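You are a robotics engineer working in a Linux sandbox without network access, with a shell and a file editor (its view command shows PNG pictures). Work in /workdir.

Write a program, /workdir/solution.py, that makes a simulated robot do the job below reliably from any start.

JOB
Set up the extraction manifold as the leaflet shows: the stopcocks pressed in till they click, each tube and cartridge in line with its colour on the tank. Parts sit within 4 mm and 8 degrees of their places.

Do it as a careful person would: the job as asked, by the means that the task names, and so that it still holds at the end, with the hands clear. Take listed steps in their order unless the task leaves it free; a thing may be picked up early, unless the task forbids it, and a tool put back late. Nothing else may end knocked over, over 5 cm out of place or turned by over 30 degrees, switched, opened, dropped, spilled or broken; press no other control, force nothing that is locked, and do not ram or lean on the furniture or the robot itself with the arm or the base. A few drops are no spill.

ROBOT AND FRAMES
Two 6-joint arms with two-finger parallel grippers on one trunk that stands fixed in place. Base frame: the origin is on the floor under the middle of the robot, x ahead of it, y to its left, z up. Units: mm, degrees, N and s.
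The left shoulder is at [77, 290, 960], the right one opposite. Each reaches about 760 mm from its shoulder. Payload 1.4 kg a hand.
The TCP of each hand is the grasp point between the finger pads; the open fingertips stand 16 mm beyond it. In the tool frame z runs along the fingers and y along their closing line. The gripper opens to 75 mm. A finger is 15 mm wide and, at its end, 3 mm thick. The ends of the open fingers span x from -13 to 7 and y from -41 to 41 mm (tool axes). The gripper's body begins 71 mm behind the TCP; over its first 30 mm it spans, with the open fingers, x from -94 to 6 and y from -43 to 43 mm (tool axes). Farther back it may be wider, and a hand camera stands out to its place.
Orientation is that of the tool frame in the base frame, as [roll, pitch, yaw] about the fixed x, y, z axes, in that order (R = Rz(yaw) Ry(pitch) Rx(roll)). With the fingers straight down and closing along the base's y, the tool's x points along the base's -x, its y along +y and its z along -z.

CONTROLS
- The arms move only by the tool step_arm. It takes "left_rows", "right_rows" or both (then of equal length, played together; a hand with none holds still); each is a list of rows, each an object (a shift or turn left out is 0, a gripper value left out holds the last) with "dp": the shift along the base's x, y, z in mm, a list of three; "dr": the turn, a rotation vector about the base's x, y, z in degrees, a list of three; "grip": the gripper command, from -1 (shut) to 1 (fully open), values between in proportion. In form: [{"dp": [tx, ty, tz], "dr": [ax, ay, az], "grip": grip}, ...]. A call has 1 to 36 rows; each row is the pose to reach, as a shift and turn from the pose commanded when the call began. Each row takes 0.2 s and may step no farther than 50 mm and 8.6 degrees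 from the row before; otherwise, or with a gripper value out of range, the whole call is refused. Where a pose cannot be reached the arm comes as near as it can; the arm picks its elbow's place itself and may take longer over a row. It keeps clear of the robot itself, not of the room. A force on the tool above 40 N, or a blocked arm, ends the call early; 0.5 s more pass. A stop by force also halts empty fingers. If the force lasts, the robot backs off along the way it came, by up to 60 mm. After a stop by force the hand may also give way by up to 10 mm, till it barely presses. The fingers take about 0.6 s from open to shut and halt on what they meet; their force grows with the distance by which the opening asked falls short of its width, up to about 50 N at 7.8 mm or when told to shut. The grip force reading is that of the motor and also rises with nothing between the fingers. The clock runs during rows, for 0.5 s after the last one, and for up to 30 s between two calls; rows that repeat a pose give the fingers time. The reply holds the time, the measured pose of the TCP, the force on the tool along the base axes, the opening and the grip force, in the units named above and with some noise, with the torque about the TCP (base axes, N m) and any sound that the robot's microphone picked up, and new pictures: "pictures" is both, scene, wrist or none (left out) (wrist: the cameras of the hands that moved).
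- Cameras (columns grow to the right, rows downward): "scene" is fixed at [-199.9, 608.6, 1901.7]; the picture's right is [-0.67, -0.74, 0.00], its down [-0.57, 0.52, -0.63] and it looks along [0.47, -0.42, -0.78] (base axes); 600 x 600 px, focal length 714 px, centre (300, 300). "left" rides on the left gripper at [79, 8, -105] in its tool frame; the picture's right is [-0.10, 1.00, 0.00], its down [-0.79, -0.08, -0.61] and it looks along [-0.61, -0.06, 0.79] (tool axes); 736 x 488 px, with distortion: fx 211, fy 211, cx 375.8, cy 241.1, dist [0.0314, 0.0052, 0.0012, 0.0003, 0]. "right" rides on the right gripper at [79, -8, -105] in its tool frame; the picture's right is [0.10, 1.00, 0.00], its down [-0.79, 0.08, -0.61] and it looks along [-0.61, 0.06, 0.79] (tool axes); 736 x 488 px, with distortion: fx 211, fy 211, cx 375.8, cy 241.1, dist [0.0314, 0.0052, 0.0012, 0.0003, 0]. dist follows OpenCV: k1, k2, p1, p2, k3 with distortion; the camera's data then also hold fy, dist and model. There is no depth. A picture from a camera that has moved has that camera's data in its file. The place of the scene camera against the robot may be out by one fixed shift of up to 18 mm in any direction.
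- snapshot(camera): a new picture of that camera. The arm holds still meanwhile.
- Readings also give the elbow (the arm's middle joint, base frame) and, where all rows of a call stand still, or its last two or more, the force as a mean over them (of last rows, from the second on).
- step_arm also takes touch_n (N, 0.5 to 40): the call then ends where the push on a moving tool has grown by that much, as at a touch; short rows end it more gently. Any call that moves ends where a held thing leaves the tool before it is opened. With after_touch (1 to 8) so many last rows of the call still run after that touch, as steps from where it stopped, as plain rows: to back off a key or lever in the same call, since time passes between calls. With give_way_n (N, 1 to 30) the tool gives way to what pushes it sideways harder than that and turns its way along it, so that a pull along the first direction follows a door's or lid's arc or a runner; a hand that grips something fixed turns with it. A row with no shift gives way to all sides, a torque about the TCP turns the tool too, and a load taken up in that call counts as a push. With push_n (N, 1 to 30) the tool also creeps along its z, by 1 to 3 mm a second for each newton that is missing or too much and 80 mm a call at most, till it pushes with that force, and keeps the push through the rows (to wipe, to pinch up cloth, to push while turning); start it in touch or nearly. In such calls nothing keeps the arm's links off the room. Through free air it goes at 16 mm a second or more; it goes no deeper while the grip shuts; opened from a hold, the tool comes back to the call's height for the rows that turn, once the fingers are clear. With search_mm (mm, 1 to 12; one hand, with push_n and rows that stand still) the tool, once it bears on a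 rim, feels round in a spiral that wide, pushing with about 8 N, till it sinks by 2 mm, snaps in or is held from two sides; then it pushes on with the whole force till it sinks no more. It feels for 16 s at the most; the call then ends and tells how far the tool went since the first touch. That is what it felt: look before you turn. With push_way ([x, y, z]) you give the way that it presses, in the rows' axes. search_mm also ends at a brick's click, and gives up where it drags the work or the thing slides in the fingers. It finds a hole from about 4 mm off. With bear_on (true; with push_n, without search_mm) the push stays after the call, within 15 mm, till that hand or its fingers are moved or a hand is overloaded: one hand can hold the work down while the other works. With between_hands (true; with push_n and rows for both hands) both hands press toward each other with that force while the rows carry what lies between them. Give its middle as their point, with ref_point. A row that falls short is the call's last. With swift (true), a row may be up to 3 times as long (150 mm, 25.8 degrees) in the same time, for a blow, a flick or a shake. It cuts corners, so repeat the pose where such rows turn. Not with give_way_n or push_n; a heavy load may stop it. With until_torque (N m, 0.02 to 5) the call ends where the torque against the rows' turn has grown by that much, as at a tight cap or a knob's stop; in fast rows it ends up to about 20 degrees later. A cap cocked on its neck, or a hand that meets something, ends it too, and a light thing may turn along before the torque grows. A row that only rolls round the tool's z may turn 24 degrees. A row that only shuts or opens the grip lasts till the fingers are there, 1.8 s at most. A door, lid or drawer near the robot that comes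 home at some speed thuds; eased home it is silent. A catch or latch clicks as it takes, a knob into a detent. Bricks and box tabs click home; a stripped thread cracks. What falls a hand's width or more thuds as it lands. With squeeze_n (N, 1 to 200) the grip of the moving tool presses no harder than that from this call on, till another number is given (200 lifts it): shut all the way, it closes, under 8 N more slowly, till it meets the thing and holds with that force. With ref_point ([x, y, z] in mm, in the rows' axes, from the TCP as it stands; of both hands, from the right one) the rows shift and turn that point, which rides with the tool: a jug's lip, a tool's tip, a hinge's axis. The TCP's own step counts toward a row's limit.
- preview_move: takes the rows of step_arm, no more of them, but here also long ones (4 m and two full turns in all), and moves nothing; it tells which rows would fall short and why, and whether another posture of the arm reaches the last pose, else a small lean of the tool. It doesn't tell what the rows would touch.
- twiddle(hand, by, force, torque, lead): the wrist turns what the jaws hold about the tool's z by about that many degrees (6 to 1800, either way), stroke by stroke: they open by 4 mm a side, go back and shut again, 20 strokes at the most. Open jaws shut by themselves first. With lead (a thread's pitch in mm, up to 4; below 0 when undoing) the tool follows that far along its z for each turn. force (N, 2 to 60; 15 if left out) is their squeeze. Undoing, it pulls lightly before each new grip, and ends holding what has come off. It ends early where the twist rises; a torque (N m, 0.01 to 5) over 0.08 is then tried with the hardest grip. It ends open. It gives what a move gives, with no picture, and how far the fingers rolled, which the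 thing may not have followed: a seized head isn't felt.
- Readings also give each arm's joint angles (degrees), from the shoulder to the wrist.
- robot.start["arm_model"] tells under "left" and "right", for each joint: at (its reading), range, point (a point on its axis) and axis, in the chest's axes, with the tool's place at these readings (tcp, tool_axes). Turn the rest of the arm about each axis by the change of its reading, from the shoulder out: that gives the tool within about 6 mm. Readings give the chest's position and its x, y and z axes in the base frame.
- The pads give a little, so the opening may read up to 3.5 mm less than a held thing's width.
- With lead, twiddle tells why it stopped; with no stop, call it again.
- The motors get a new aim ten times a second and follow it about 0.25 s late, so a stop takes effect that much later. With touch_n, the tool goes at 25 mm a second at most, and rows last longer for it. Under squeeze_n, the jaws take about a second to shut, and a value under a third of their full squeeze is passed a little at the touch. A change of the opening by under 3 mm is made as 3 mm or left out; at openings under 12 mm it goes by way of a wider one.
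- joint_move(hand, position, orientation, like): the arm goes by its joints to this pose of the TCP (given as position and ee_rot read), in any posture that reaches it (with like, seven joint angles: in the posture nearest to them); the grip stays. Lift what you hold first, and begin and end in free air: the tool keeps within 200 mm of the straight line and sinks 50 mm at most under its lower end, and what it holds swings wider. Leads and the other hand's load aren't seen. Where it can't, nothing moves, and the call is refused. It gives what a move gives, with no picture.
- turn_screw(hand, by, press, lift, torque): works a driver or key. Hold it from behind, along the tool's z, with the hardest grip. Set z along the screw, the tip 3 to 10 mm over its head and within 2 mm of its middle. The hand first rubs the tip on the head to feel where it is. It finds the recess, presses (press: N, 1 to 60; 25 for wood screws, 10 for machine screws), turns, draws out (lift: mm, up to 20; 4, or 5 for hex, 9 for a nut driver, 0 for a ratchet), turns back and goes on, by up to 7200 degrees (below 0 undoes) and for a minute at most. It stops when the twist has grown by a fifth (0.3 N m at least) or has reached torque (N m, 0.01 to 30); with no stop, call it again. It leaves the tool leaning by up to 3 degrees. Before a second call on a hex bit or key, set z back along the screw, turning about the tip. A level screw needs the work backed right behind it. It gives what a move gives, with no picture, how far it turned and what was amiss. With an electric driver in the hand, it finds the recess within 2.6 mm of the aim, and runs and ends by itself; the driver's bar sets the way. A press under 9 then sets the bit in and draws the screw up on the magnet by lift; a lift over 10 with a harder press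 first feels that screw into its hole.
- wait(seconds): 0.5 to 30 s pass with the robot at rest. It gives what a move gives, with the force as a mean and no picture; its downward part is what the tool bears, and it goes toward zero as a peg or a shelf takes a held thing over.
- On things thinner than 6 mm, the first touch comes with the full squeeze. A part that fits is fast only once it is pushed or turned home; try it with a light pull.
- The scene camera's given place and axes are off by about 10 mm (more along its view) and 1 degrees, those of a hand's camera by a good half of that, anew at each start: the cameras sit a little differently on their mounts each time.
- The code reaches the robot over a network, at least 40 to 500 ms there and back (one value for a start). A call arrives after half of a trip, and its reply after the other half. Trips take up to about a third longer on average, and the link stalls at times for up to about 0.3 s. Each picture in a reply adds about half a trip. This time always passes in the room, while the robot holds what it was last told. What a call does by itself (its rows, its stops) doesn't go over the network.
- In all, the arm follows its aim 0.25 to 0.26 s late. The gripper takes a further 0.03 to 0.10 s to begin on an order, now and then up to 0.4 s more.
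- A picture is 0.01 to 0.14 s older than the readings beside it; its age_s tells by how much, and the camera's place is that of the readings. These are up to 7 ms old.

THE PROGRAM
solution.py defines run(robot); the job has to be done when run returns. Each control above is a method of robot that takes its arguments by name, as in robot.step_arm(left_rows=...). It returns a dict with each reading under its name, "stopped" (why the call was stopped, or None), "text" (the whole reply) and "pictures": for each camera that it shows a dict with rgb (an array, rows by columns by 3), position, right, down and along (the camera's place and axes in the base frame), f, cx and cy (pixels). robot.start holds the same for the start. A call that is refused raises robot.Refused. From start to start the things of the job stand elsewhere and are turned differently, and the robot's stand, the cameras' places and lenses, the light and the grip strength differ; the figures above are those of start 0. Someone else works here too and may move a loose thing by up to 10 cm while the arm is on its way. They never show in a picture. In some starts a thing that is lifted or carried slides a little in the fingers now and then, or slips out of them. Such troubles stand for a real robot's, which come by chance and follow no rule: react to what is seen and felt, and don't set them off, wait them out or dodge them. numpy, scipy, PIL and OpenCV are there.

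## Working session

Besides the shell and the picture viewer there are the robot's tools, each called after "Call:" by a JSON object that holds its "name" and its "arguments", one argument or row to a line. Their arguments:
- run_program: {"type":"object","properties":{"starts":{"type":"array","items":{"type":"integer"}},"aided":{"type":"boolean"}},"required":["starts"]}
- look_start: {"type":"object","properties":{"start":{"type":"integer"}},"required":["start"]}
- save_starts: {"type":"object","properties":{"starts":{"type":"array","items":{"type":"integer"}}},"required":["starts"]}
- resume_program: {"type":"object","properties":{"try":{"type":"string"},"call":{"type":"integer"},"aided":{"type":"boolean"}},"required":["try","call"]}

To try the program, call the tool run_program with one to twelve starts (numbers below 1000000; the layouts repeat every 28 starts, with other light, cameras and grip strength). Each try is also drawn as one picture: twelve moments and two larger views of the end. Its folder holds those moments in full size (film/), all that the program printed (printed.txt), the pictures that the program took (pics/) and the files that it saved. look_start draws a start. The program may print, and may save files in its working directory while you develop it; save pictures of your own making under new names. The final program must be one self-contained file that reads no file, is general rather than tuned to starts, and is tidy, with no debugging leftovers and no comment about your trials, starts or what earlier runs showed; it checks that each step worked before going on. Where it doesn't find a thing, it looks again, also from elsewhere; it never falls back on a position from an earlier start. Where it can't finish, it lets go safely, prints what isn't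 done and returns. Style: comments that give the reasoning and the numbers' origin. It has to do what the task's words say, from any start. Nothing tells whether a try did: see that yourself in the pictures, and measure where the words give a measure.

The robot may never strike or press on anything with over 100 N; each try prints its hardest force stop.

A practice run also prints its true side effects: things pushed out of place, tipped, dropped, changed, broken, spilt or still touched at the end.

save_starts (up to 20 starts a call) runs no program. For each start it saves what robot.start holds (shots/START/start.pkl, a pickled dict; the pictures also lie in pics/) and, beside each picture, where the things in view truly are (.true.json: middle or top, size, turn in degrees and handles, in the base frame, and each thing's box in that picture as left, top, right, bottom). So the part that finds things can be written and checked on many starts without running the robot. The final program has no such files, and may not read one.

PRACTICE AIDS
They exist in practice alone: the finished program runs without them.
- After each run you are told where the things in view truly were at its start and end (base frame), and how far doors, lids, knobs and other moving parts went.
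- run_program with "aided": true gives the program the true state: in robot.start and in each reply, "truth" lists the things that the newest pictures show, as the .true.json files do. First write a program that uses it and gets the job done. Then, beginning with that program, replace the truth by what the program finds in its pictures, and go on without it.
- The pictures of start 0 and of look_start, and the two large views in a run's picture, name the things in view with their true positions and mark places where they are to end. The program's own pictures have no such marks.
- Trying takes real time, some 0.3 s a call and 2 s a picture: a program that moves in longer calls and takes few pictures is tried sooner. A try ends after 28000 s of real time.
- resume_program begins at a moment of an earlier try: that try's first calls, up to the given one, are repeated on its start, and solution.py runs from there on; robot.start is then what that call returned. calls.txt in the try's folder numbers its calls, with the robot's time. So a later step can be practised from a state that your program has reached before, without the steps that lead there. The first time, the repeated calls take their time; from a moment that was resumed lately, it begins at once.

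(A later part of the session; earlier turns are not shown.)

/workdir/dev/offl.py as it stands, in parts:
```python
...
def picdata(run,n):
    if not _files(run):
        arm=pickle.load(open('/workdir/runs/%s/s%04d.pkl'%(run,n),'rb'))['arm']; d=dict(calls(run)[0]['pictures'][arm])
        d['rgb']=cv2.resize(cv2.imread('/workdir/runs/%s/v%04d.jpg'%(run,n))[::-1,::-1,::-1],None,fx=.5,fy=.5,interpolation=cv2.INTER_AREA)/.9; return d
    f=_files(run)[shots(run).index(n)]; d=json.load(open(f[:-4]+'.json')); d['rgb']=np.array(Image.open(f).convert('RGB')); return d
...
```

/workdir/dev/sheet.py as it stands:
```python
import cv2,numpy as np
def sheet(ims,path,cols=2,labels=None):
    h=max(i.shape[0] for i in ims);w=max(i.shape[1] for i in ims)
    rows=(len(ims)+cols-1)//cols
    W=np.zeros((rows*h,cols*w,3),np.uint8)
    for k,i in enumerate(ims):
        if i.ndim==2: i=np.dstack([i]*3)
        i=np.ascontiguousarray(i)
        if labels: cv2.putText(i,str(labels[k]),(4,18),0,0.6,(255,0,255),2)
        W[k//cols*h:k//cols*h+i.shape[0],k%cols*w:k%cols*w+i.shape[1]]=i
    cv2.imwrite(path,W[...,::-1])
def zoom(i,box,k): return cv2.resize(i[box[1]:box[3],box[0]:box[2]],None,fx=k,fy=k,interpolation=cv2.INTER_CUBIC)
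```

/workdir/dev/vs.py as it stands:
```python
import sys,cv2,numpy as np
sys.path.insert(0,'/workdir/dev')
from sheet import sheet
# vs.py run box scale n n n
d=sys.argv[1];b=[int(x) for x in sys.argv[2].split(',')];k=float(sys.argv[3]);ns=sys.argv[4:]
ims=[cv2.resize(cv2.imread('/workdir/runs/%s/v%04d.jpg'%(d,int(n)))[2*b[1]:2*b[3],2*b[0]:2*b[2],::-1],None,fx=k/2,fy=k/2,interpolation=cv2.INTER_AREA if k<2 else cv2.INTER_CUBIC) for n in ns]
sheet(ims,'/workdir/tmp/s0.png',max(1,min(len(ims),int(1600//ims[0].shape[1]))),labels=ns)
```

View /workdir/tmp/s0.png

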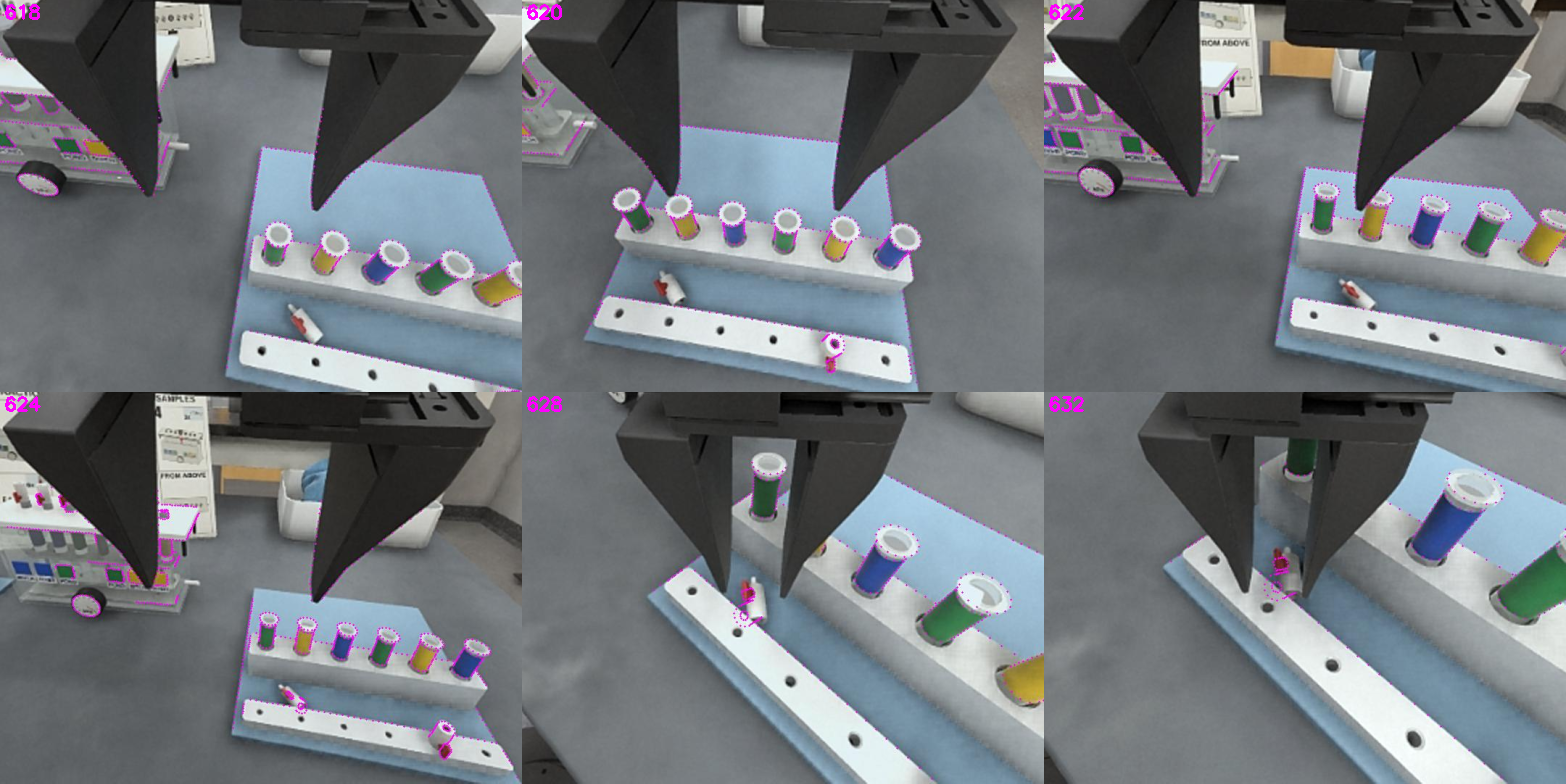

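```bash
cd /workdir/dev; awk '$1>=736 && $1<=784' ../runs/028_start205/log.txt | cut -c1-150 | grep -v "search.*False\|  step" | head -60; python vs.py 028_start205 230,150,530,370 1.75 742 747 755 757 761 762 778 779 784
```

```text
736 * lower stopcock 0.8 [0.1 1.8 3.3 1.  0.1 0.2] [-0.7 -2.1 11.6]
738 * release lid [ 0.5  0.3 -1.1 -0.3 -0.5 -0.3] rack [ 1.1 -1.4 -0.7 -0.  -0.7  0.6] real 1945 cpu 233
738 !! Setback: the stopcock had to be laid elsewhere first
742 * search l stopcock True [411.8  10.3 745. ] -58.5
742   look l jump [0.3 0.6 0.4] finge 0.99 tank 0.99 tube B 1.00 cartrB 0.92 rack 0.42 lid 0.86 tube 0.26 cartr 0.85
744   look l jump [-0.3  0.2 -0. ] finge 0.99 tank 0.93 tube B 1.00 cartrB 0.93 rack 0.44 lid 0.92 tube 0.42 stopc 0.86 cartr 0.87
744 * plan stopcock 20 left (-160, 60) ('turned', -80) fall 0 room [-2.9  8. ] slack [68.1 63.7]
746   look l jump [ 2.1 -1.8 -0.6] tank 0.83 rack 0.70 stopc 0.55
750   look l jump [ 2.9 -0.6 -0.5] rack 0.93 stopc 0.41
755   look l jump [-1.1 -2.2  1.1] rack 0.91
755   JUMP held stopcock [(22, 3)] [ 3.1 -1.6  0.6  6.  14.7  4. ]
755 * pick stopcock 10.6 [ 1.1  1.5 -3.2 15.1 -7.1 -0.5]
757   look l jump [-0.2 -1.9 -0.1] tank 1.00 rack 0.75
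757   JUMP held stopcock [(22, 15)] [-2.4  0.9  4.8  1.1 -2.6  0.3]
760 * watch right [ 558.8 -195.9  972.5] (16, 35)
761   look l jump [-0.9 -1.2 -0.6] rack 0.48 lid 0.94 tube 0.07 stopc 0.73
762   look r jump [ 0.4 -0.1 -0.2] cartrB 1.00 rack 0.14 lid 0.96 tube 1.00 stopc 0.74
762   JUMP held stopcock [(22, 10), (0, 0)] [  0.6   1.5   0.9   0.9 -20.8   0.9]
764   look l jump [-0.5 -0.4 -0.3] tank 0.71 tube B 1.00 rack 0.09 lid 0.93 stopc 0.68
765   look r jump [ 0.1 -0.2  0. ] cartrB 1.00 rack 0.16 lid 0.93 tube 1.00 stopc 0.66
765   follow stopcock [(22, 17), (0, 0)] [-0.5 -0.  -0.3 -0.1 -0.1  0.1]
767   look l jump [-0.3 -0.3 -0.8] tank 0.74 tube B 1.00 rack 0.11 lid 0.89 stopc 0.82
768   look r jump [ 0.1 -0.  -0. ] cartrB 1.00 rack 0.16 lid 0.93 tube 1.00 stopc 0.76
768   follow stopcock [(22, 16), (0, 0)] [-0.3 -0.   0.2 -0.5 -0.7 -0.2]
770   look l jump [-0.6 -0.1 -0.2] tank 0.80 tube B 1.00 rack 0.10 lid 0.89 stopc 0.77
771   look r jump [ 0.1 -0.  -0.1] cartrB 1.00 rack 0.17 lid 0.93 tube 1.00 stopc 0.77
771   follow stopcock [(22, 14), (0, 0)] [-0.1 -0.1  0.1 -0.3 -0.2 -0.1]
777 * lower stopcock 3.0 [-0.7 -0.3  2.5  0.1  0.1 -0.2] [ 2.  -2.7  0.7]
778   look l jump [-0.4  0.  -0.4] tank 0.88 tube B 1.00 rack 0.28 lid 0.91 stopc 0.82
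779   look r jump [-0.  -0.1 -0.1] cartrB 1.00 rack 0.17 lid 0.94 tube 0.94 stopc 0.79
779   follow stopcock [(22, 16), (0, 0)] [-0.1 -0.  -0.1 -0.1 -0.1  0. ]
780 * lower stopcock 0.8 [-0.6  0.6  1.4  0.1  0.1 -0.1] [-0.2  0.2  0.8]
782 * release lid [ 0.8  0.1 -1.2 -0.3 -0.5 -0.4] rack [ 1.1 -1.5 -0.7 -0.  -0.7  0.6] real 2061 cpu 252
783   look l jump [ 0.1  0.5 -0.4] tank 0.86 tube B 1.00 cartrB 1.00 rack 0.35 lid 0.88 stopc 0.75
784   look r jump [-0.   0.1 -0.2] cartrB 1.00 rack 0.17 lid 0.88 tube 0.94 stopc 0.55
784 !! Setback: the stopcock is not where it should be[ WARN:0@0.015] global loadsave.cpp:275 findDecoder imread_('/workdir/runs/028_start205/v0747.jpg'): can't open/read file: check file path/integrity
Traceback (most recent call last):
  File "/workdir/dev/vs.py", line 6, in <module>
    ims=[cv2.resize(cv2.imread('/workdir/runs/%s/v%04d.jpg'%(d,int(n)))[2*b[1]:2*b[3],2*b[0]:2*b[2],::-1],None,fx=k/2,fy=k/2,interpolation=cv2.INTER_AREA if k<2 else cv2.INTER_CUBIC) for n in ns]
                    ~~~~~~~~~~~~~~~~~~~~~~~~~~~~~~~~~~~~~~~~~~~~~~~~~~~^^^^^^^^^^^^^^^^^^^^^^^^^^^^^^^^^^
TypeError: 'NoneType' object is not subscriptable
```

```bash
cd /workdir/dev; python vs.py 028_start205 230,130,530,350 1.75 742 746 750 755 757 761 778 779 783
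```

```text
(no output)
```

View /workdir/tmp/s0.png

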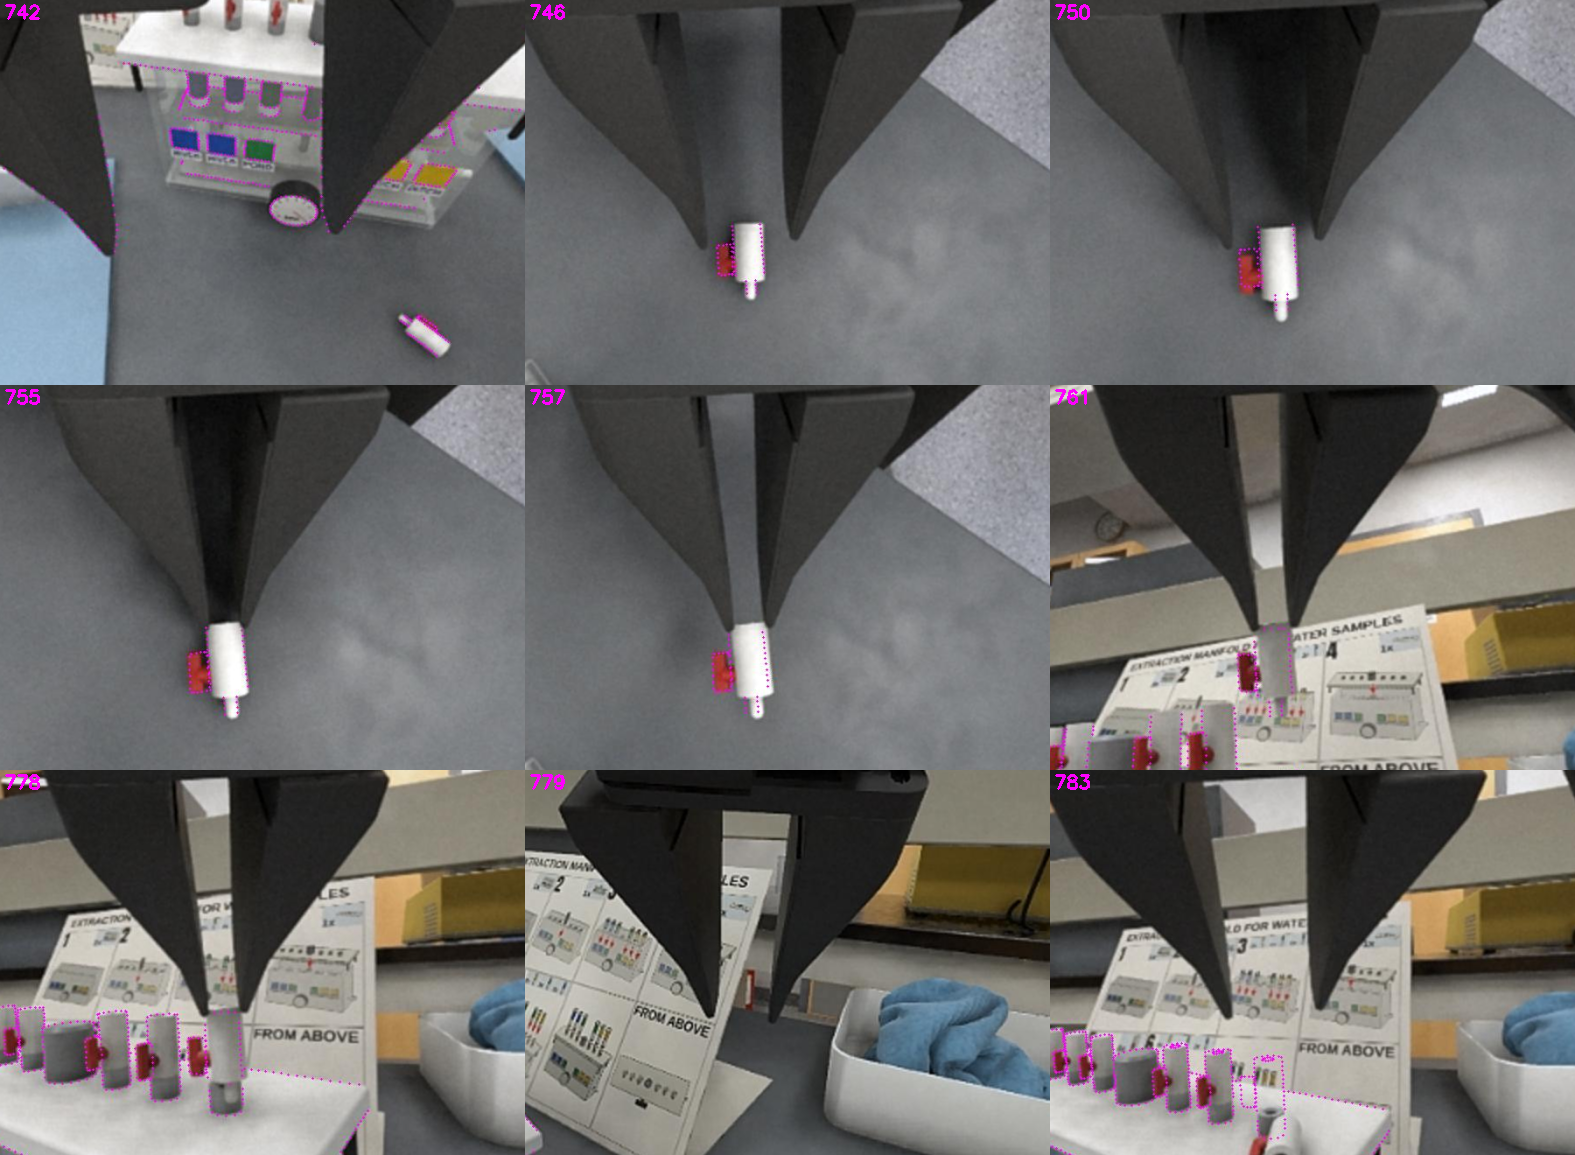

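```bash
cd /workdir/dev; python vs.py 028_start205 0,0,736,488 1.08 762 779; cat ex11.py; cat rs.sh; cat offl.py; cat resume.py
```

```text
_DROP = [None]
_send = Hand.send
def _send2(self, steps, width=None, **options):
    part = self.held
    if _DROP[0] is None or not part or not part.small or options: return _send(self, steps, width, **options)
    steps = np.array(steps, float); run = np.cumsum(norm(np.diff(np.vstack([np.zeros(3), steps[:, :3]]), axis=0), axis=1))
    if run[-1] < _DROP[0]:
        _DROP[0] -= run[-1]; return _send(self, steps, width)
    steps = steps[:np.searchsorted(run, _DROP[0]) + 2]; _DROP[0] = None; self.held = None
    rows = [{"dp": s[:3].tolist(), "dr": s[3:].tolist(), "grip": -1 if k < len(steps) - 2 else 2 * (part.girth + 10) / 75 - 1} for k, s in enumerate(steps)]
    self.robot.step_arm(**{self.name + "_rows": rows}); self.grip(part.girth + 10); self.held = part
    _p("* dropped", part.name, self.world.things.index(part), part.pose()[:3, 3])
    self.grip(0)
Hand.send = _send2
def _persist(self, action, *arguments):
    seen = []
    while True:
        try: return action(*arguments)
        except Setback as setback:
            print("Setback:", setback); seen.append(str(setback))
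            if seen.count(str(setback)) > 2 or len(seen) > 9: raise
Job.persist = _persist
def _run(robot):
    job = Job(robot); job.persist(job.survey)
    rng = np.random.default_rng(int(abs(job.tank.pose()[1, 3]) * 1000)); port = int(rng.integers(6)); x = PORTS[port]
    def step(parts, seat, drop):
        _DROP[0] = rng.uniform(50, 520) if drop else None
        try: job.persist(job.set_in, parts, seat); drop and print("RECOVERED", parts[0].name); return True
        except Setback as s:
            print("FAILED", parts[0].name, s)
            for hand in job.hands:
                try: job.finish(hand)
                except Setback as s: print("finish", s)
            for p in parts:
                if p.seat is seat:
                    if not p.found: p.put(None, pose((500, 0, 0)), [.1] * 6); p.found = True
                    p.seat = Seat(None, np.eye(4), 1); bad = p.parent in (job.lid, job.rack)
                    if bad: raise
    step([job.rack], Seat(job.tank, pose(TANK_FLOOR * Z), TANK_RIM - TANK_FLOOR, None, (0, 3)), False)
    step(job.tubes, Seat(job.rack, pose((x, 0, RACK_FLOOR)), RACK_TOP - RACK_FLOOR, port, (0, 6, 12, 20, 30)), True)
    step([job.lid], Seat(job.tank, pose(LID_SEAT * Z), LID_UNDERSIDE), False)
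    seat = Seat(job.lid, pose((x, 0, PORT_TOP - COCK_TIP)), COCK_TIP)
    if not step(job.stopcocks, seat, True): step(job.stopcocks, seat, False)
    for cock in job.stopcocks:
        if cock.seat is seat: step(job.cartridges, Seat(cock, pose((COCK_TOP - CARTRIDGE_TIP) * Z), CARTRIDGE_TIP, port), True)
    for hand in job.hands: job.finish(hand)
_print = print
def print(*w):
    (_p if w[0] == "Setback:" else _print)(*(("!!",) if w[0] == "Setback:" else ()), *w)
#!/bin/sh
# recovery summary
for r in "$@"; do echo == $r; grep '\* dropped\|!!\|\* plan\|stopped.: .stopped in row [0-9]* ([a-z]* hand): the [fa]' /workdir/runs/$r/log.txt | grep -v "plan rack\|plan lid\|slipped out\|had to be laid" | sed 's/ fall.*room/ r/; s/ slack.*//; s/Setback: the//; s/array//; s/\* //; s/stopcock/sc/g; s/cartridge/cart/g; s/step\(.\{60\}\).*hand): the/\1/' | cut -c1-130 | uniq | tr '\n' ';' | sed 's/  */ /g'; echo; done
"""Offline helpers: from offl import *"""
import sys, os, glob, json, pickle, time
_src = "".join(open(f).read() for f in sorted(glob.glob('/workdir/src/*.py'))) + open('/workdir/dev/resume.py').read()
exec(compile(_src, 'all', 'exec'))
np.set_printoptions(precision=2, suppress=True, linewidth=200)
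class _Fake:
    def __init__(s, start): s.start = start
def load(run, n, first=None):
    start = pickle.load(open('/workdir/runs/%s/calls.pkl' % (first or run), 'rb'))[0]
    job = Job(_Fake(start)); st = pickle.load(open('/workdir/runs/%s/s%04d.pkl' % (run, n), 'rb')); _restore(job, st)
    return job, {h.name: h for h in job.hands}[st['arm']]
def ht(T): return int(round(heading_of(T[:3, 2]))), int(round(np.degrees(np.arccos(-T[2, 2]))))
from PIL import Image
import functools
@functools.lru_cache(None)
def _files(run):
    f=[f for f in glob.glob('/workdir/runs/%s/pics/*.png'%run) if not os.path.basename(f).startswith('000_')]
    f.sort(key=lambda f:int(os.path.basename(f).split('_')[0])); return f
@functools.lru_cache(None)
def shots(run): return sorted(int(os.path.basename(f)[1:5]) for f in glob.glob('/workdir/runs/%s/s[0-9]*.pkl'%run))
def picdata(run,n):
    if not _files(run):
        arm=pickle.load(open('/workdir/runs/%s/s%04d.pkl'%(run,n),'rb'))['arm']; d=dict(calls(run)[0]['pictures'][arm])
        d['rgb']=cv2.resize(cv2.imread('/workdir/runs/%s/v%04d.jpg'%(run,n))[::-1,::-1,::-1],None,fx=.5,fy=.5,interpolation=cv2.INTER_AREA)/.9; return d
    f=_files(run)[shots(run).index(n)]; d=json.load(open(f[:-4]+'.json')); d['rgb']=np.array(Image.open(f).convert('RGB')); return d
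_calls={}
def calls(run):
    if run not in _calls: _calls[run]=pickle.load(open('/workdir/runs/%s/calls.pkl'%run,'rb'))
    return _calls[run]
def feed(job,run,n):
    """sets both hands' readings from call n (1-based) of the run, without fading twice"""
    rep=calls(run)[1][n-1][2]
    for h in job.hands: h.read(rep); h.fingers.shape=finger_shape(h.width)
def overlay(job,arm,pic,k=2):
    W=job.world; im=cv2.resize((pic.rgb * 0.9).clip(0, 255).astype(np.uint8),None,fx=k,fy=k,interpolation=cv2.INTER_CUBIC)
    for p in W.outlines(arm.camera()[0],pic,[t for t in W.things if t.known()])[2]:
        cv2.circle(im,tuple(int(round(a)) for a in (p+.5)*k-.5),1,(255,0,255),-1)
    return im[::-1,::-1].copy()
def names(sh): 
    by={}
    for t,v in sh.items(): by.setdefault(t.name[:5]+('B' if 'board' in t.name else ''),[]).append(v)
    return ' '.join('%s %.2f'%(n,np.median(v)) for n,v in by.items())


def _restore(job, st):
    W = job.world; n = len(st["mean"]); C = np.zeros((n, n)); C[np.triu_indices(n)] = st["cov"]
    W.belief.mean, W.belief.cov = st["mean"].copy(), C + C.T - np.diag(np.diag(C))
    hands = {h.name: h for h in job.hands}
    for t, row in zip(W.things, st["things"]):
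        p, d = row if len(row) == 2 else (row[0], dict(local=row[1], found=row[2], votes=row[3]))
        t.parent = None if p is None else hands[p] if isinstance(p, str) else W.things[p]
        vars(t).update(d)
        if isinstance(t, Part) and isinstance(p, str): hands[p].held = t
    th = lambda i: None if i is None else W.things[i]
    for t, seats, where in zip(W.things, st.get("seats", []), st.get("where", [])):
        t.whereabouts = [(th(p), l, s) for p, l, s in where]
        if "home" in seats: t.home = Seat(th(seats["home"][0]), *seats["home"][1:])
        if "seat" in seats: t.seat = t.goal = Seat(th(seats["seat"][0]), *seats["seat"][1:])
    for name, d in st["arms"].items():
        hands[name].calibrated = True
        for k, v in d.items():
            if v is not None: setattr(hands[name], k, v)
        hands[name].fingers.shape = finger_shape(hands[name].width)
def _resumed(robot, tries):
    """tries: list of (first folder, state file); picks the one whose reading fits."""
    best = None
    for first, state in tries:
        st = pickle.load(open("/workdir/runs/" + state, "rb"))
        if "left_position" not in robot.start: best = (0, first, st); break
        d = sum(norm(st["arms"][h]["reading"][:3, 3] - robot.start[h + "_position"]) for h in ("left", "right"))
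        if best is None or d < best[0]: best = (d, first, st)
    _p("resumed", best[:2])
    robot.start = pickle.load(open("/workdir/runs/" + best[1] + "/calls.pkl", "rb"))[0]
    job = Job(robot); _restore(job, best[2]); return job
```

View /workdir/tmp/s0.png

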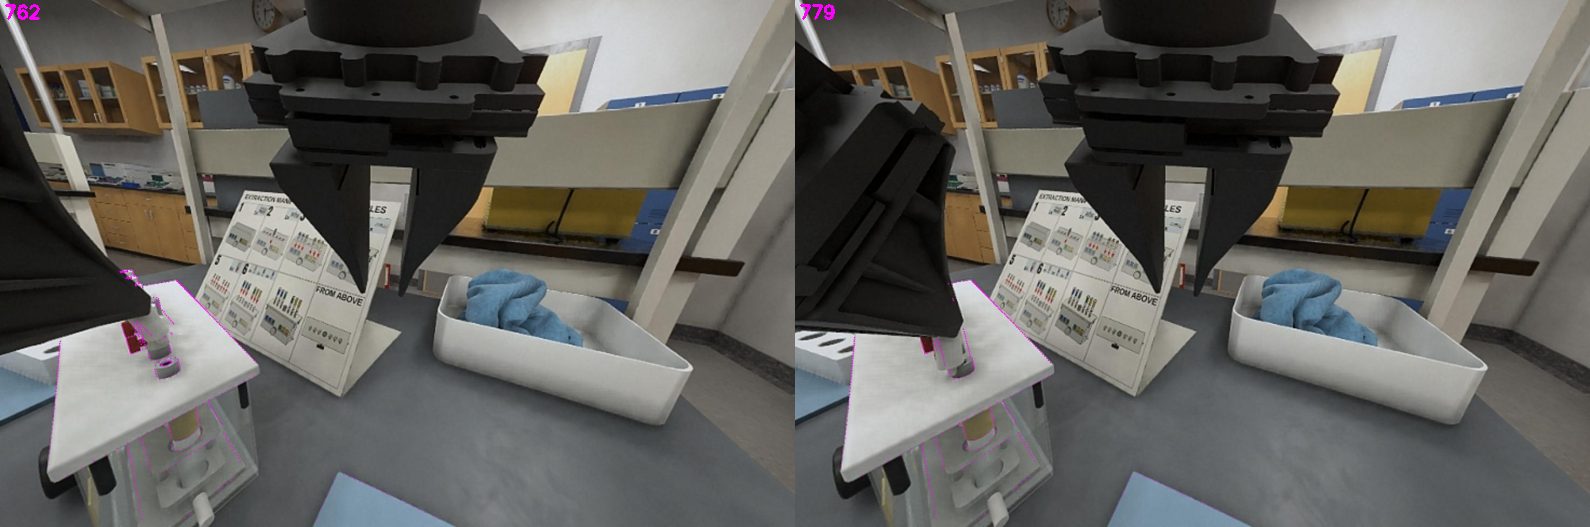

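```bash
cd /workdir/dev; cat > t52.py <<'EOF'
from offl import *
from sheet import sheet
ims=[]
for run,n,b in (('028_start205',755,(315,255,395,335)),('028_start205',750,(322,245,402,325)),('028_start205',742,(440,290,500,350)),('028_start209',446,(390,360,530,430))):
    d=picdata(run,n); im=d['rgb'][::-1,::-1][b[1]:b[3],b[0]:b[2]]; k=480/(b[3]-b[1])*(1 if n!=446 else .5); ims.append(cv2.resize(np.ascontiguousarray(im),None,fx=k,fy=k,interpolation=cv2.INTER_CUBIC))
ims[3]=np.vstack([ims[3],np.zeros_like(ims[3])])
cv2.imwrite('/workdir/tmp/s0.png',np.vstack([np.hstack(ims[:2]),np.hstack(ims[2:])])[:,:,::-1])
EOF
python t52.py
```

```text
(no output)
```

View /workdir/tmp/s0.png

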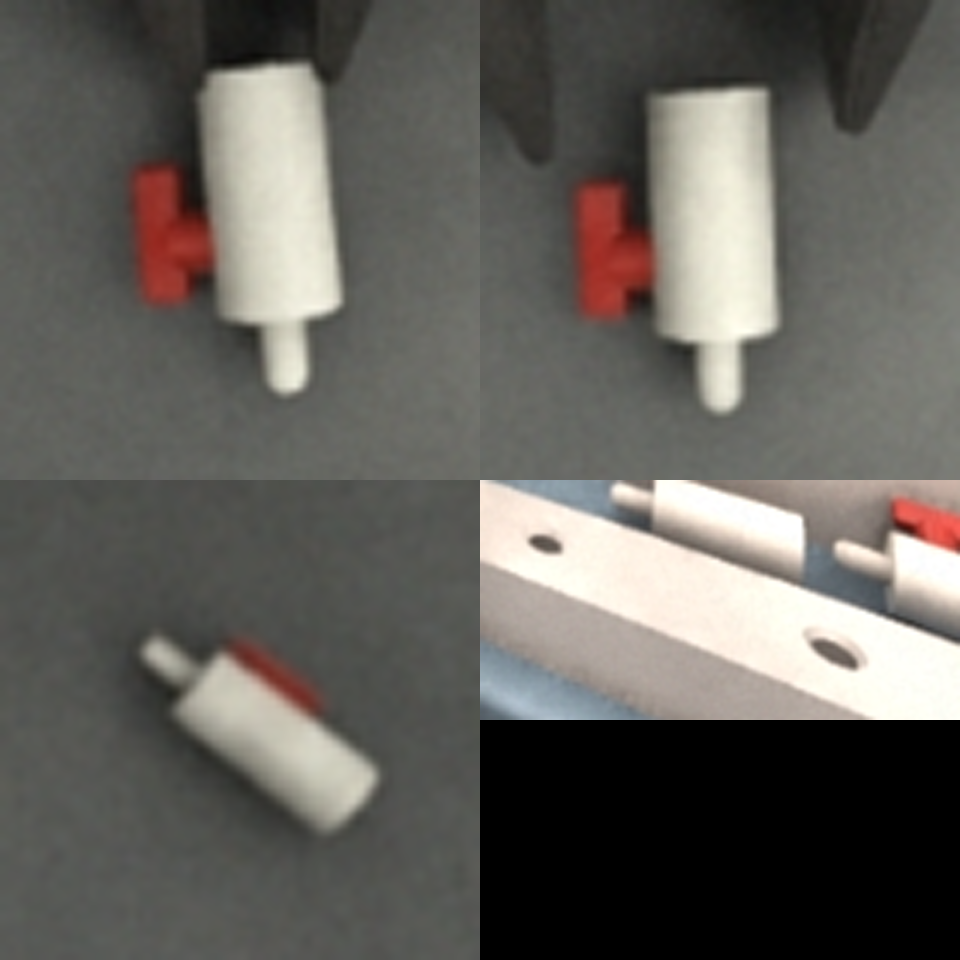

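```bash
cd /workdir/dev; ls -d ../runs/025* ../runs/024* | xargs -n1 basename | tr '\n' ' '; sh rs.sh $(ls -d ../runs/025* | xargs -n1 basename) | cut -c1-1500
```

```text
024_start0 024_start1 024_start2 024_start3 024_start4 024_start5 024_start6 024_start7 025_start10 025_start11 025_start12 025_start13 025_start14 025_start15 025_start8 025_start9 == 025_start10
73 plan tube 14 left (0, 55) seat r [8. 6.3];91 dropped tube 14 [445. 39.4 810.1];122 !! tube is not found;136 !! tube is not found;150 !! tube is not found;150 !! FAILED tube the tube is not found;190 plan sc 15 right (110, 35) seat r [6.1 6.9];206 dropped sc 15 [434.2 -47.9 796.7];220 plan sc 15 left (-160, 50) ('turned', -109) r [2.1 8. ];260 !! sc sits 1.2 mm and 108.3 degrees off;260 plan sc 15 left (110, 55) ('turned', -9) r [3.4 7.5];293 !! sc sits 1.0 mm and 8.0 degrees off;293 plan sc 15 right (120, 30) seat r [7.9 7. ];334 !! RECOVERED sc;334 plan cart 22 right (110, 40) seat r [8. 8.];350 dropped cart 22 [ 439.4 -179.2 802.7];362 plan cart 22 right (0, 60) ('lay', ([419.8, -16.6, 749.8]), 140) r [5.3 7.3];392 plan cart 22 right (110, 50) seat r [2.5 8. ];425 !! RECOVERED cart;
== 025_start11
73 plan tube 14 left (30, 40) seat r [8. 3.1];91 dropped tube 14 [441.3 53.5 799.9];103 !! tube or its place is out of reach;103 !! FAILED tube the tube or its place is out of reach;139 plan sc 15 right (120, 30) seat r [6.4 7. ];177 dropped sc 15 [507.3 -43.8 859.9];185 plan sc 15 right (110, 35) seat r [8. 6.9];248 !! RECOVERED sc;248 plan cart 25 right (130, 40) seat r [8. 8.];264 dropped cart 25 [ 422.8 -183.2 805.5];276 plan cart 25 right (0, 75) ('lay', ([419.8, -36.6, 749.8]), 140) r [2. 7.3];311 plan cart 25 right (130, 50) seat r [1.5 8. ];344 !! RECOVERED cart;
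== 025_start12
22 !! rack is not where it should be;83 plan tube 14 left (70, 40) seat r [8. 6.1];105 dropped tube 14 [474.1 177.9 809.3];121 plan tube 14 right (0, 60) ('lay', ([438.1, 32. , 748. ]), -140) r [1.1 5.5];154 plan tube 14 left (90, 55) seat r [2.1 3.4];199 !! RECOVERED tube;240 plan sc 17 right (110, 45) seat r [6.5 7. ];255 dropped sc 17 [459.3 12. 904.3];273 plan sc 17 left (-160, 105) ('lay', ([411.6, 9.8, 746.2]), -140) r [-1.8 3.7];304 plan sc 17 left (-160, 60) ('turned', -100) r [-2.9 8. ];369 !! sc sits 1.5 mm and 99.1 degrees off;369 plan sc 17 left (110, 55) seat r [2.8 7.5];411 !! tank is not where it should be;417 plan sc 17 right (110, 40) seat r [6.8 6.9];420 !! sc is not where it should be;426 !! sc is not found;431 plan sc 17 left (60, 60) ('lay', ([411.6, 9.8, 746.2]), -140) r [8. 3.7];433 !! sc is not where it should be;438 plan sc 17 left (30, 50) ('turned', 0) r [8. 8.];440 !! sc is not where it should be;440 !! FAILED sc the sc is not where it should be;441 plan sc 18 right (110, 45) seat r [6.4 7. ];500 plan cart 25 right (110, 50) seat r [8. 8.];517 dropped cart 25 [489. -10.7 843.5];529 plan cart 25 right (-34, 63) ('lay', ([419.8, -16.6, 749.8]), 140) r [1.7 5.1];563 plan cart 25 right (110, 55) seat r [0. 8.];611 !! RECOVERED cart;
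== 025_start13
65 plan tube 14 left (0, 55) seat r [8. 5.3];82 dropped tube 14 [480.4 261.7 803. ];104 plan tube 14 left (0, 105) ('lay', ([438.1, 32. , 748. ]), -140) r [4.7 4.3];106 !! tube is not where it should be;112 plan tube 14 left (0, 105) ('lay', ([438.1, 32. , 748. ]), -140) r [8. 0.9];118 !! tube is not where it should be;144 !! tube is not found;170 !! tube is not found;195 !! tube is not found;195 !! FAILED tube the tube is not found;231 plan sc 15 right (100, 35) seat r [6.3 6.9];245 dropped sc 15 [487.3 -44.7 907. ];266 plan sc 15 left (-160, 50) ('turned', -119) r [-0.9 8. ];305 !! sc is not where it should be;310 plan sc 15 right (150, 40) ('turned', 0) r [6.8 8. ];319 !! fingers have missed the sc;323 plan sc 15 left (150, 60) ('lay', ([411.6, 9.8, 746.2]), -140) r [8. 3.7];330 !! sc is not where it should be;336 plan sc 15 right (150, 40) ('turned', 0) r [8. 8.];346 !! fingers have missed the sc;350 plan sc 15 left (160, 60) ('lay', ([411.6, 9.8, 746.2]), -140) r [8. 3.7];353 !! sc is not where it should be;353 !! FAILED sc the sc is not where it should be;355 plan sc 16 right (100, 35) seat r [6.3 6.9];411 plan cart 22 right (110, 40) seat r [8. 8.];429 dropped cart 22 [508.9 -45.6 924.3];442 plan cart 22 right (110, 65) seat r [2.7 8. ];476 !! RECOVERED cart;
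== 025_start14
71 plan tube 14 left (30, 40) seat r [8. 3.8];89 dropped tube 14 [415.1 -2.9 807.4];103 plan tube 14 right (0, 45) ('lay', ([438.1, 32. , 748. ]), -140) r [1.6 5.5];131 plan tube 14 left (80, 50) seat r [1.9 4.4];167 !! RECOVERED tube;214 plan sc 15 right (120, 30) seat r [6.3 7. ];228 dropped sc 15 [ 416.4 -158.4 818. ];234 plan sc 15 right (90, 40) seat r [3.9 6.9];243 !! fingers have missed the sc;248 plan sc 15 right (90, 35) ('turned', 0) r [3.1 8. ];271 plan sc 15 right (-150, 120) ('lay', ([411.6, -9.8, 746.2]), 140) r [2.4 1.7];306 plan sc 15 right (-130, 50) ('turned', -50) r [2. 8.];316 !! fingers have missed the sc;321 plan sc 15 right (-130, 50) ('turned', -50) r [-0.1 8. ];331 !! fingers have missed the sc;331 !! FAILED sc the fingers have missed the sc;332 plan sc 16 right (120, 30) seat r [6.3 7. ];334 !! sc is not where it should be;338 plan sc 16 right (100, 35) ('turned', 0) r [8. 8.];347 !! fingers have missed the sc;361 plan sc 16 right (-120, 50) ('turned', -40) r [8. 7.2];370 !! fingers have missed the sc;384 plan sc 16 right (-120, 50) ('turned', -40) r [8. 7.2];393 !! fingers have missed the sc;393 !! FAILED sc the fingers have missed the sc;
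== 025_start15
68 plan tube 13 left (100, 40) seat r [8. 1.6];84 dropped tube 13 [470. 234.6 807.3];96 plan tube 13 left (100, 55) seat r [1.1 2.5];109 l 2 [0. 0. 0.] [0. 0. 0.] {'squeeze_n': 200} -> [445.2, 165 force on the tool passed its limit at 40 N (the readings are ;276 !! tube does not go in;276 plan tube 13 left (100, 55) seat r [0.9 2.4];319 !! RECOVERED tube;359 plan sc 15 left (50, 35) seat r [6.5 6.9];376 dropped sc 15 [450.6 66.2 795.6];389 plan sc 15 left (-8, 119) ('lay', ([406.4, 13.8, 746.2]), -115) r [-0.6 3.2];440 plan sc 15 left (-10, 135) ('lay', ([406.4, 13.8, 746.2]), -115) r [-1.2 3.7];455 !! fingers have missed the sc;467 plan sc 15 left (180, 55) ('turned', -59) r [-1.7 8. ];470 !! tank is not where it should be;474 plan sc 15 left (180, 55) ('turned', -59) r [-0.5 8. ];516 !! sc sits 0.0 mm and 60.0 degrees off;516 plan sc 15 left (110, 40) seat r [6.9 6.9];520 !! sc is not where it should be;524 plan sc 15 left (130, 45) seat r [8. 7.];576 !! RECOVERED sc;576 plan cart 23 right (140, 70) seat r [8. 8.];595 dropped cart 23 [ 429.9 -142.9 841.9];609 plan cart 23 right (130, 70) seat r [1. 8.];617 r 6 [ -0.6 -0.1 -16.7] [ 2.6 1.2 -1.2] -> [411.6, -151.2 force on the tool passed its limit at 41 N (the readings are ;617 !! right hand is blocked;617 plan cart 23 right (130, 70) seat r [1.3 8. ];626 r 6 [ 0.2 -0.7 -16.4] [ 2.1 0.6 -0.8] -> [410.1, -156.4 force on the tool passed its limit at 42 N (the readings are ;626 !! right hand is blocked;626 plan cart 23 right (1
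== 025_start8
71 plan tube 12 left (60, 25) seat r [8. 8.];90 dropped tube 12 [436.7 119.1 796.5];102 plan tube 12 left (90, 50) seat r [1.3 5.6];144 !! RECOVERED tube;187 plan sc 15 left (60, 30) seat r [6.5 6.5];202 dropped sc 15 [424. 21.8 798.1];235 !! sc is not found;260 !! sc is not found;282 plan sc 15 left (160, 35) ('turned', -59) r [8. 8.];295 !! fingers have missed the sc;306 plan sc 15 left (-170, 35) ('turned', -89) r [6.2 8. ];312 !! sc is not where it should be;323 plan sc 15 left (-170, 40) ('turned', -89) r [5.6 8. ];339 !! fingers have missed the sc;350 plan sc 15 left (-160, 40) ('turned', -100) r [4.3 8. ];362 !! fingers have missed the sc;362 !! FAILED sc the fingers have missed the sc;363 plan sc 16 left (60, 35) seat r [6.3 6.5];411 plan cart 21 left (60, 45) seat r [8. 8.];427 dropped cart 21 [ 411.5 -150.4 799.5];439 plan cart 21 left (0, 105) ('lay', ([419.8, 16.6, 749.8]), -140) r [6.6 1.6];446 !! cart is not where it should be;452 plan cart 21 right (120, 55) seat r [7.8 8. ];493 !! cart is not where it should be;508 !! cart is not found;512 plan cart 21 right (0, 75) ('lay', ([419.8, 16.6, 749.8]), -140) r [1.6 7.3];545 plan cart 21 left (60, 50) seat r [3. 8.];582 !! RECOVERED cart;
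== 025_start9
66 plan tube 12 left (90, 35) seat r [8. 8.];83 dropped tube 12 [475.5 118. 887.2];109 !! tube is not found;121 !! tube is not found;126 plan tube 12 left (0, 60) ('lay', ([438.1, 32. , 748. ]), -140) r [8. 5.5];155 plan tube 12 left (90, 60) seat r [2.3 1.9];158 !! tube is not where it should be;170 plan tube 12 left (90, 50) seat r [1.3 5.2];210 !! RECOVERED tube;248 plan sc 15 left (60, 40) seat r [6.3 6.5];263 dropped sc 15 [478. 118.2 798.9];278 plan sc 15 left (-20, 55) ('turned', 59) r [-0.1 8. ];316 !! sc sits 1.4 mm and 57.2 degrees off;316 plan sc 15 left (50, 40) seat r [6.8 5.2];375 !! RECOVERED sc;375 plan cart 21 left (90, 45) seat r [8. 8.];392 dropped cart 21 [ 399.3 -132.5 801.2];404 plan cart 21 left (0, 105) ('lay', ([419.8, 16.6, 749.8]), -140) r [2.3 7.3];434 plan cart 21 left (90, 50) seat r [3.2 8. ];472 !! RECOVERED cart;
```

```bash
cd /workdir/dev; cat t41.py | head -40; for r in ../runs/02[158]_*; do grep -n '\* best 3' $r/log.txt | awk -v r=$(basename $r) -F'[: ]' '{printf "%s:%s ", r, $2}'; done; echo; cat sheet.py
```

```text
"""kinematic dry run of the whole job: t41.py layouts"""
from lay import *
LOG=[]
def _go(self,goal,pace=25,width=None,**k):
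    goal=self.eased(goal); way=between(self.pose(),goal,25); a,miss=self.solve(way)
    if self.held: LOG.append((self.held.pose()[:3,3],(goal@inverse(self.pose())@self.held.pose())[:3,3],miss.max(),a,clearance(raised(between(self.pose(),goal,10),500),self.skin(self.width),[(t.shape,raised(t.pose(),500)) for t in (self.other.fingers,self.other.gripper)],40).min()))
    self.angles=a[-1]; self.reading=inverse(self.error(a[-1:]))[0]@goal
    if width is not None: self.width=width; self.fingers.shape=finger_shape(width)
Hand.go=_go
Hand.settle=lambda s,g,w:s.go(g)
def _grip(s,w,**k): s.width=w or s.part_girth; s.fingers.shape=finger_shape(s.width)
Hand.grip=_grip
def _press(s,m): s.held.clicked=True
Hand.press=_press
Job.look=lambda s,*a:None
def _insert(s,hand,seat,fall,h): hand.go(raised(seat.pose(),fall)@inverse(hand.held.pose())@hand.pose()); return True
Job.insert=_insert
_pick=Job.pick
def _pick2(s,hand,part,g): hand.part_girth=part.girth-1; _pick(s,hand,part,g)
Job.pick=_pick2
_carry=Job.carry; OUT=[]
def _carry2(s,hand,seat):
    LOG.clear(); _carry(s,hand,seat); p=hand.held
    long=max(LOG,key=lambda l:norm((l[1]-l[0])[:2])); a=np.vstack([l[3] for l in LOG])
    OUT.append('%s%s%.0f/%.0f r%.0f%s'%(p.name[0],hand.name[0].upper(),long[0][2]-TABLE,max(l[1][2] for l in LOG)-TABLE,min(l[4] for l in LOG),' MISS%.0f'%max(l[2] for l in LOG) if max(l[2] for l in LOG)>1 else ''))
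    if VERB: print(OUT[-1],[l[1].round().astype(int).tolist() for l in LOG],a.min(0).round(),a.max(0).round())
Job.carry=_carry2; VERB=0
def sim(n):
    job,cols=layout(n); OUT.clear()
    for name,parts in (('tube',job.tubes),('cartridge',job.cartridges)):
        for k,i in enumerate(cols[name]): parts[i].votes[0,k//2]=1
    for k in range(6): job.tank.votes[k,k//2]=1
    job.survey=job.inspect=lambda:None
    for h in job.hands: job.park(h)
    try: job.assemble()
    except Setback as e: OUT.append('FAIL')
    print('%2d'%n,'|'.join(OUT[1:7]+OUT[8:]),flush=True)
if __name__=='__main__':
    VERB='v' in sys.argv
    for n in sys.argv[1:]:
025_start10:99 025_start10:129 025_start10:136 025_start10:143 025_start10:150 025_start10:214 025_start10:358 025_start11:99 025_start11:272 025_start12:113 025_start12:264 025_start12:525 025_start13:90 025_start13:125 025_start13:151 025_start13:176 025_start13:253 025_start13:437 025_start14:97 025_start14:267 025_start15:92 025_start15:383 025_start15:434 025_start15:461 025_start15:603 025_start8:98 025_start8:210 025_start8:227 025_start8:243 025_start8:260 025_start8:268 025_start8:302 025_start8:346 025_start8:435 025_start8:502 025_start9:91 025_start9:116 025_start9:164 025_start9:270 025_start9:400 028_start205:701 028_start205:845 028_start205:868 028_start205:881 028_start205:888 028_start205:900 028_start208:622 028_start209:494 
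import cv2,numpy as np
def sheet(ims,path,cols=2,labels=None):
    h=max(i.shape[0] for i in ims);w=max(i.shape[1] for i in ims)
    rows=(len(ims)+cols-1)//cols
    W=np.zeros((rows*h,cols*w,3),np.uint8)
    for k,i in enumerate(ims):
        if i.ndim==2: i=np.dstack([i]*3)
        i=np.ascontiguousarray(i)
        if labels: cv2.putText(i,str(labels[k]),(4,18),0,0.6,(255,0,255),2)
        W[k//cols*h:k//cols*h+i.shape[0],k%cols*w:k%cols*w+i.shape[1]]=i
    cv2.imwrite(path,W[...,::-1])
def zoom(i,box,k): return cv2.resize(i[box[1]:box[3],box[0]:box[2]],None,fx=k,fy=k,interpolation=cv2.INTER_CUBIC)
```

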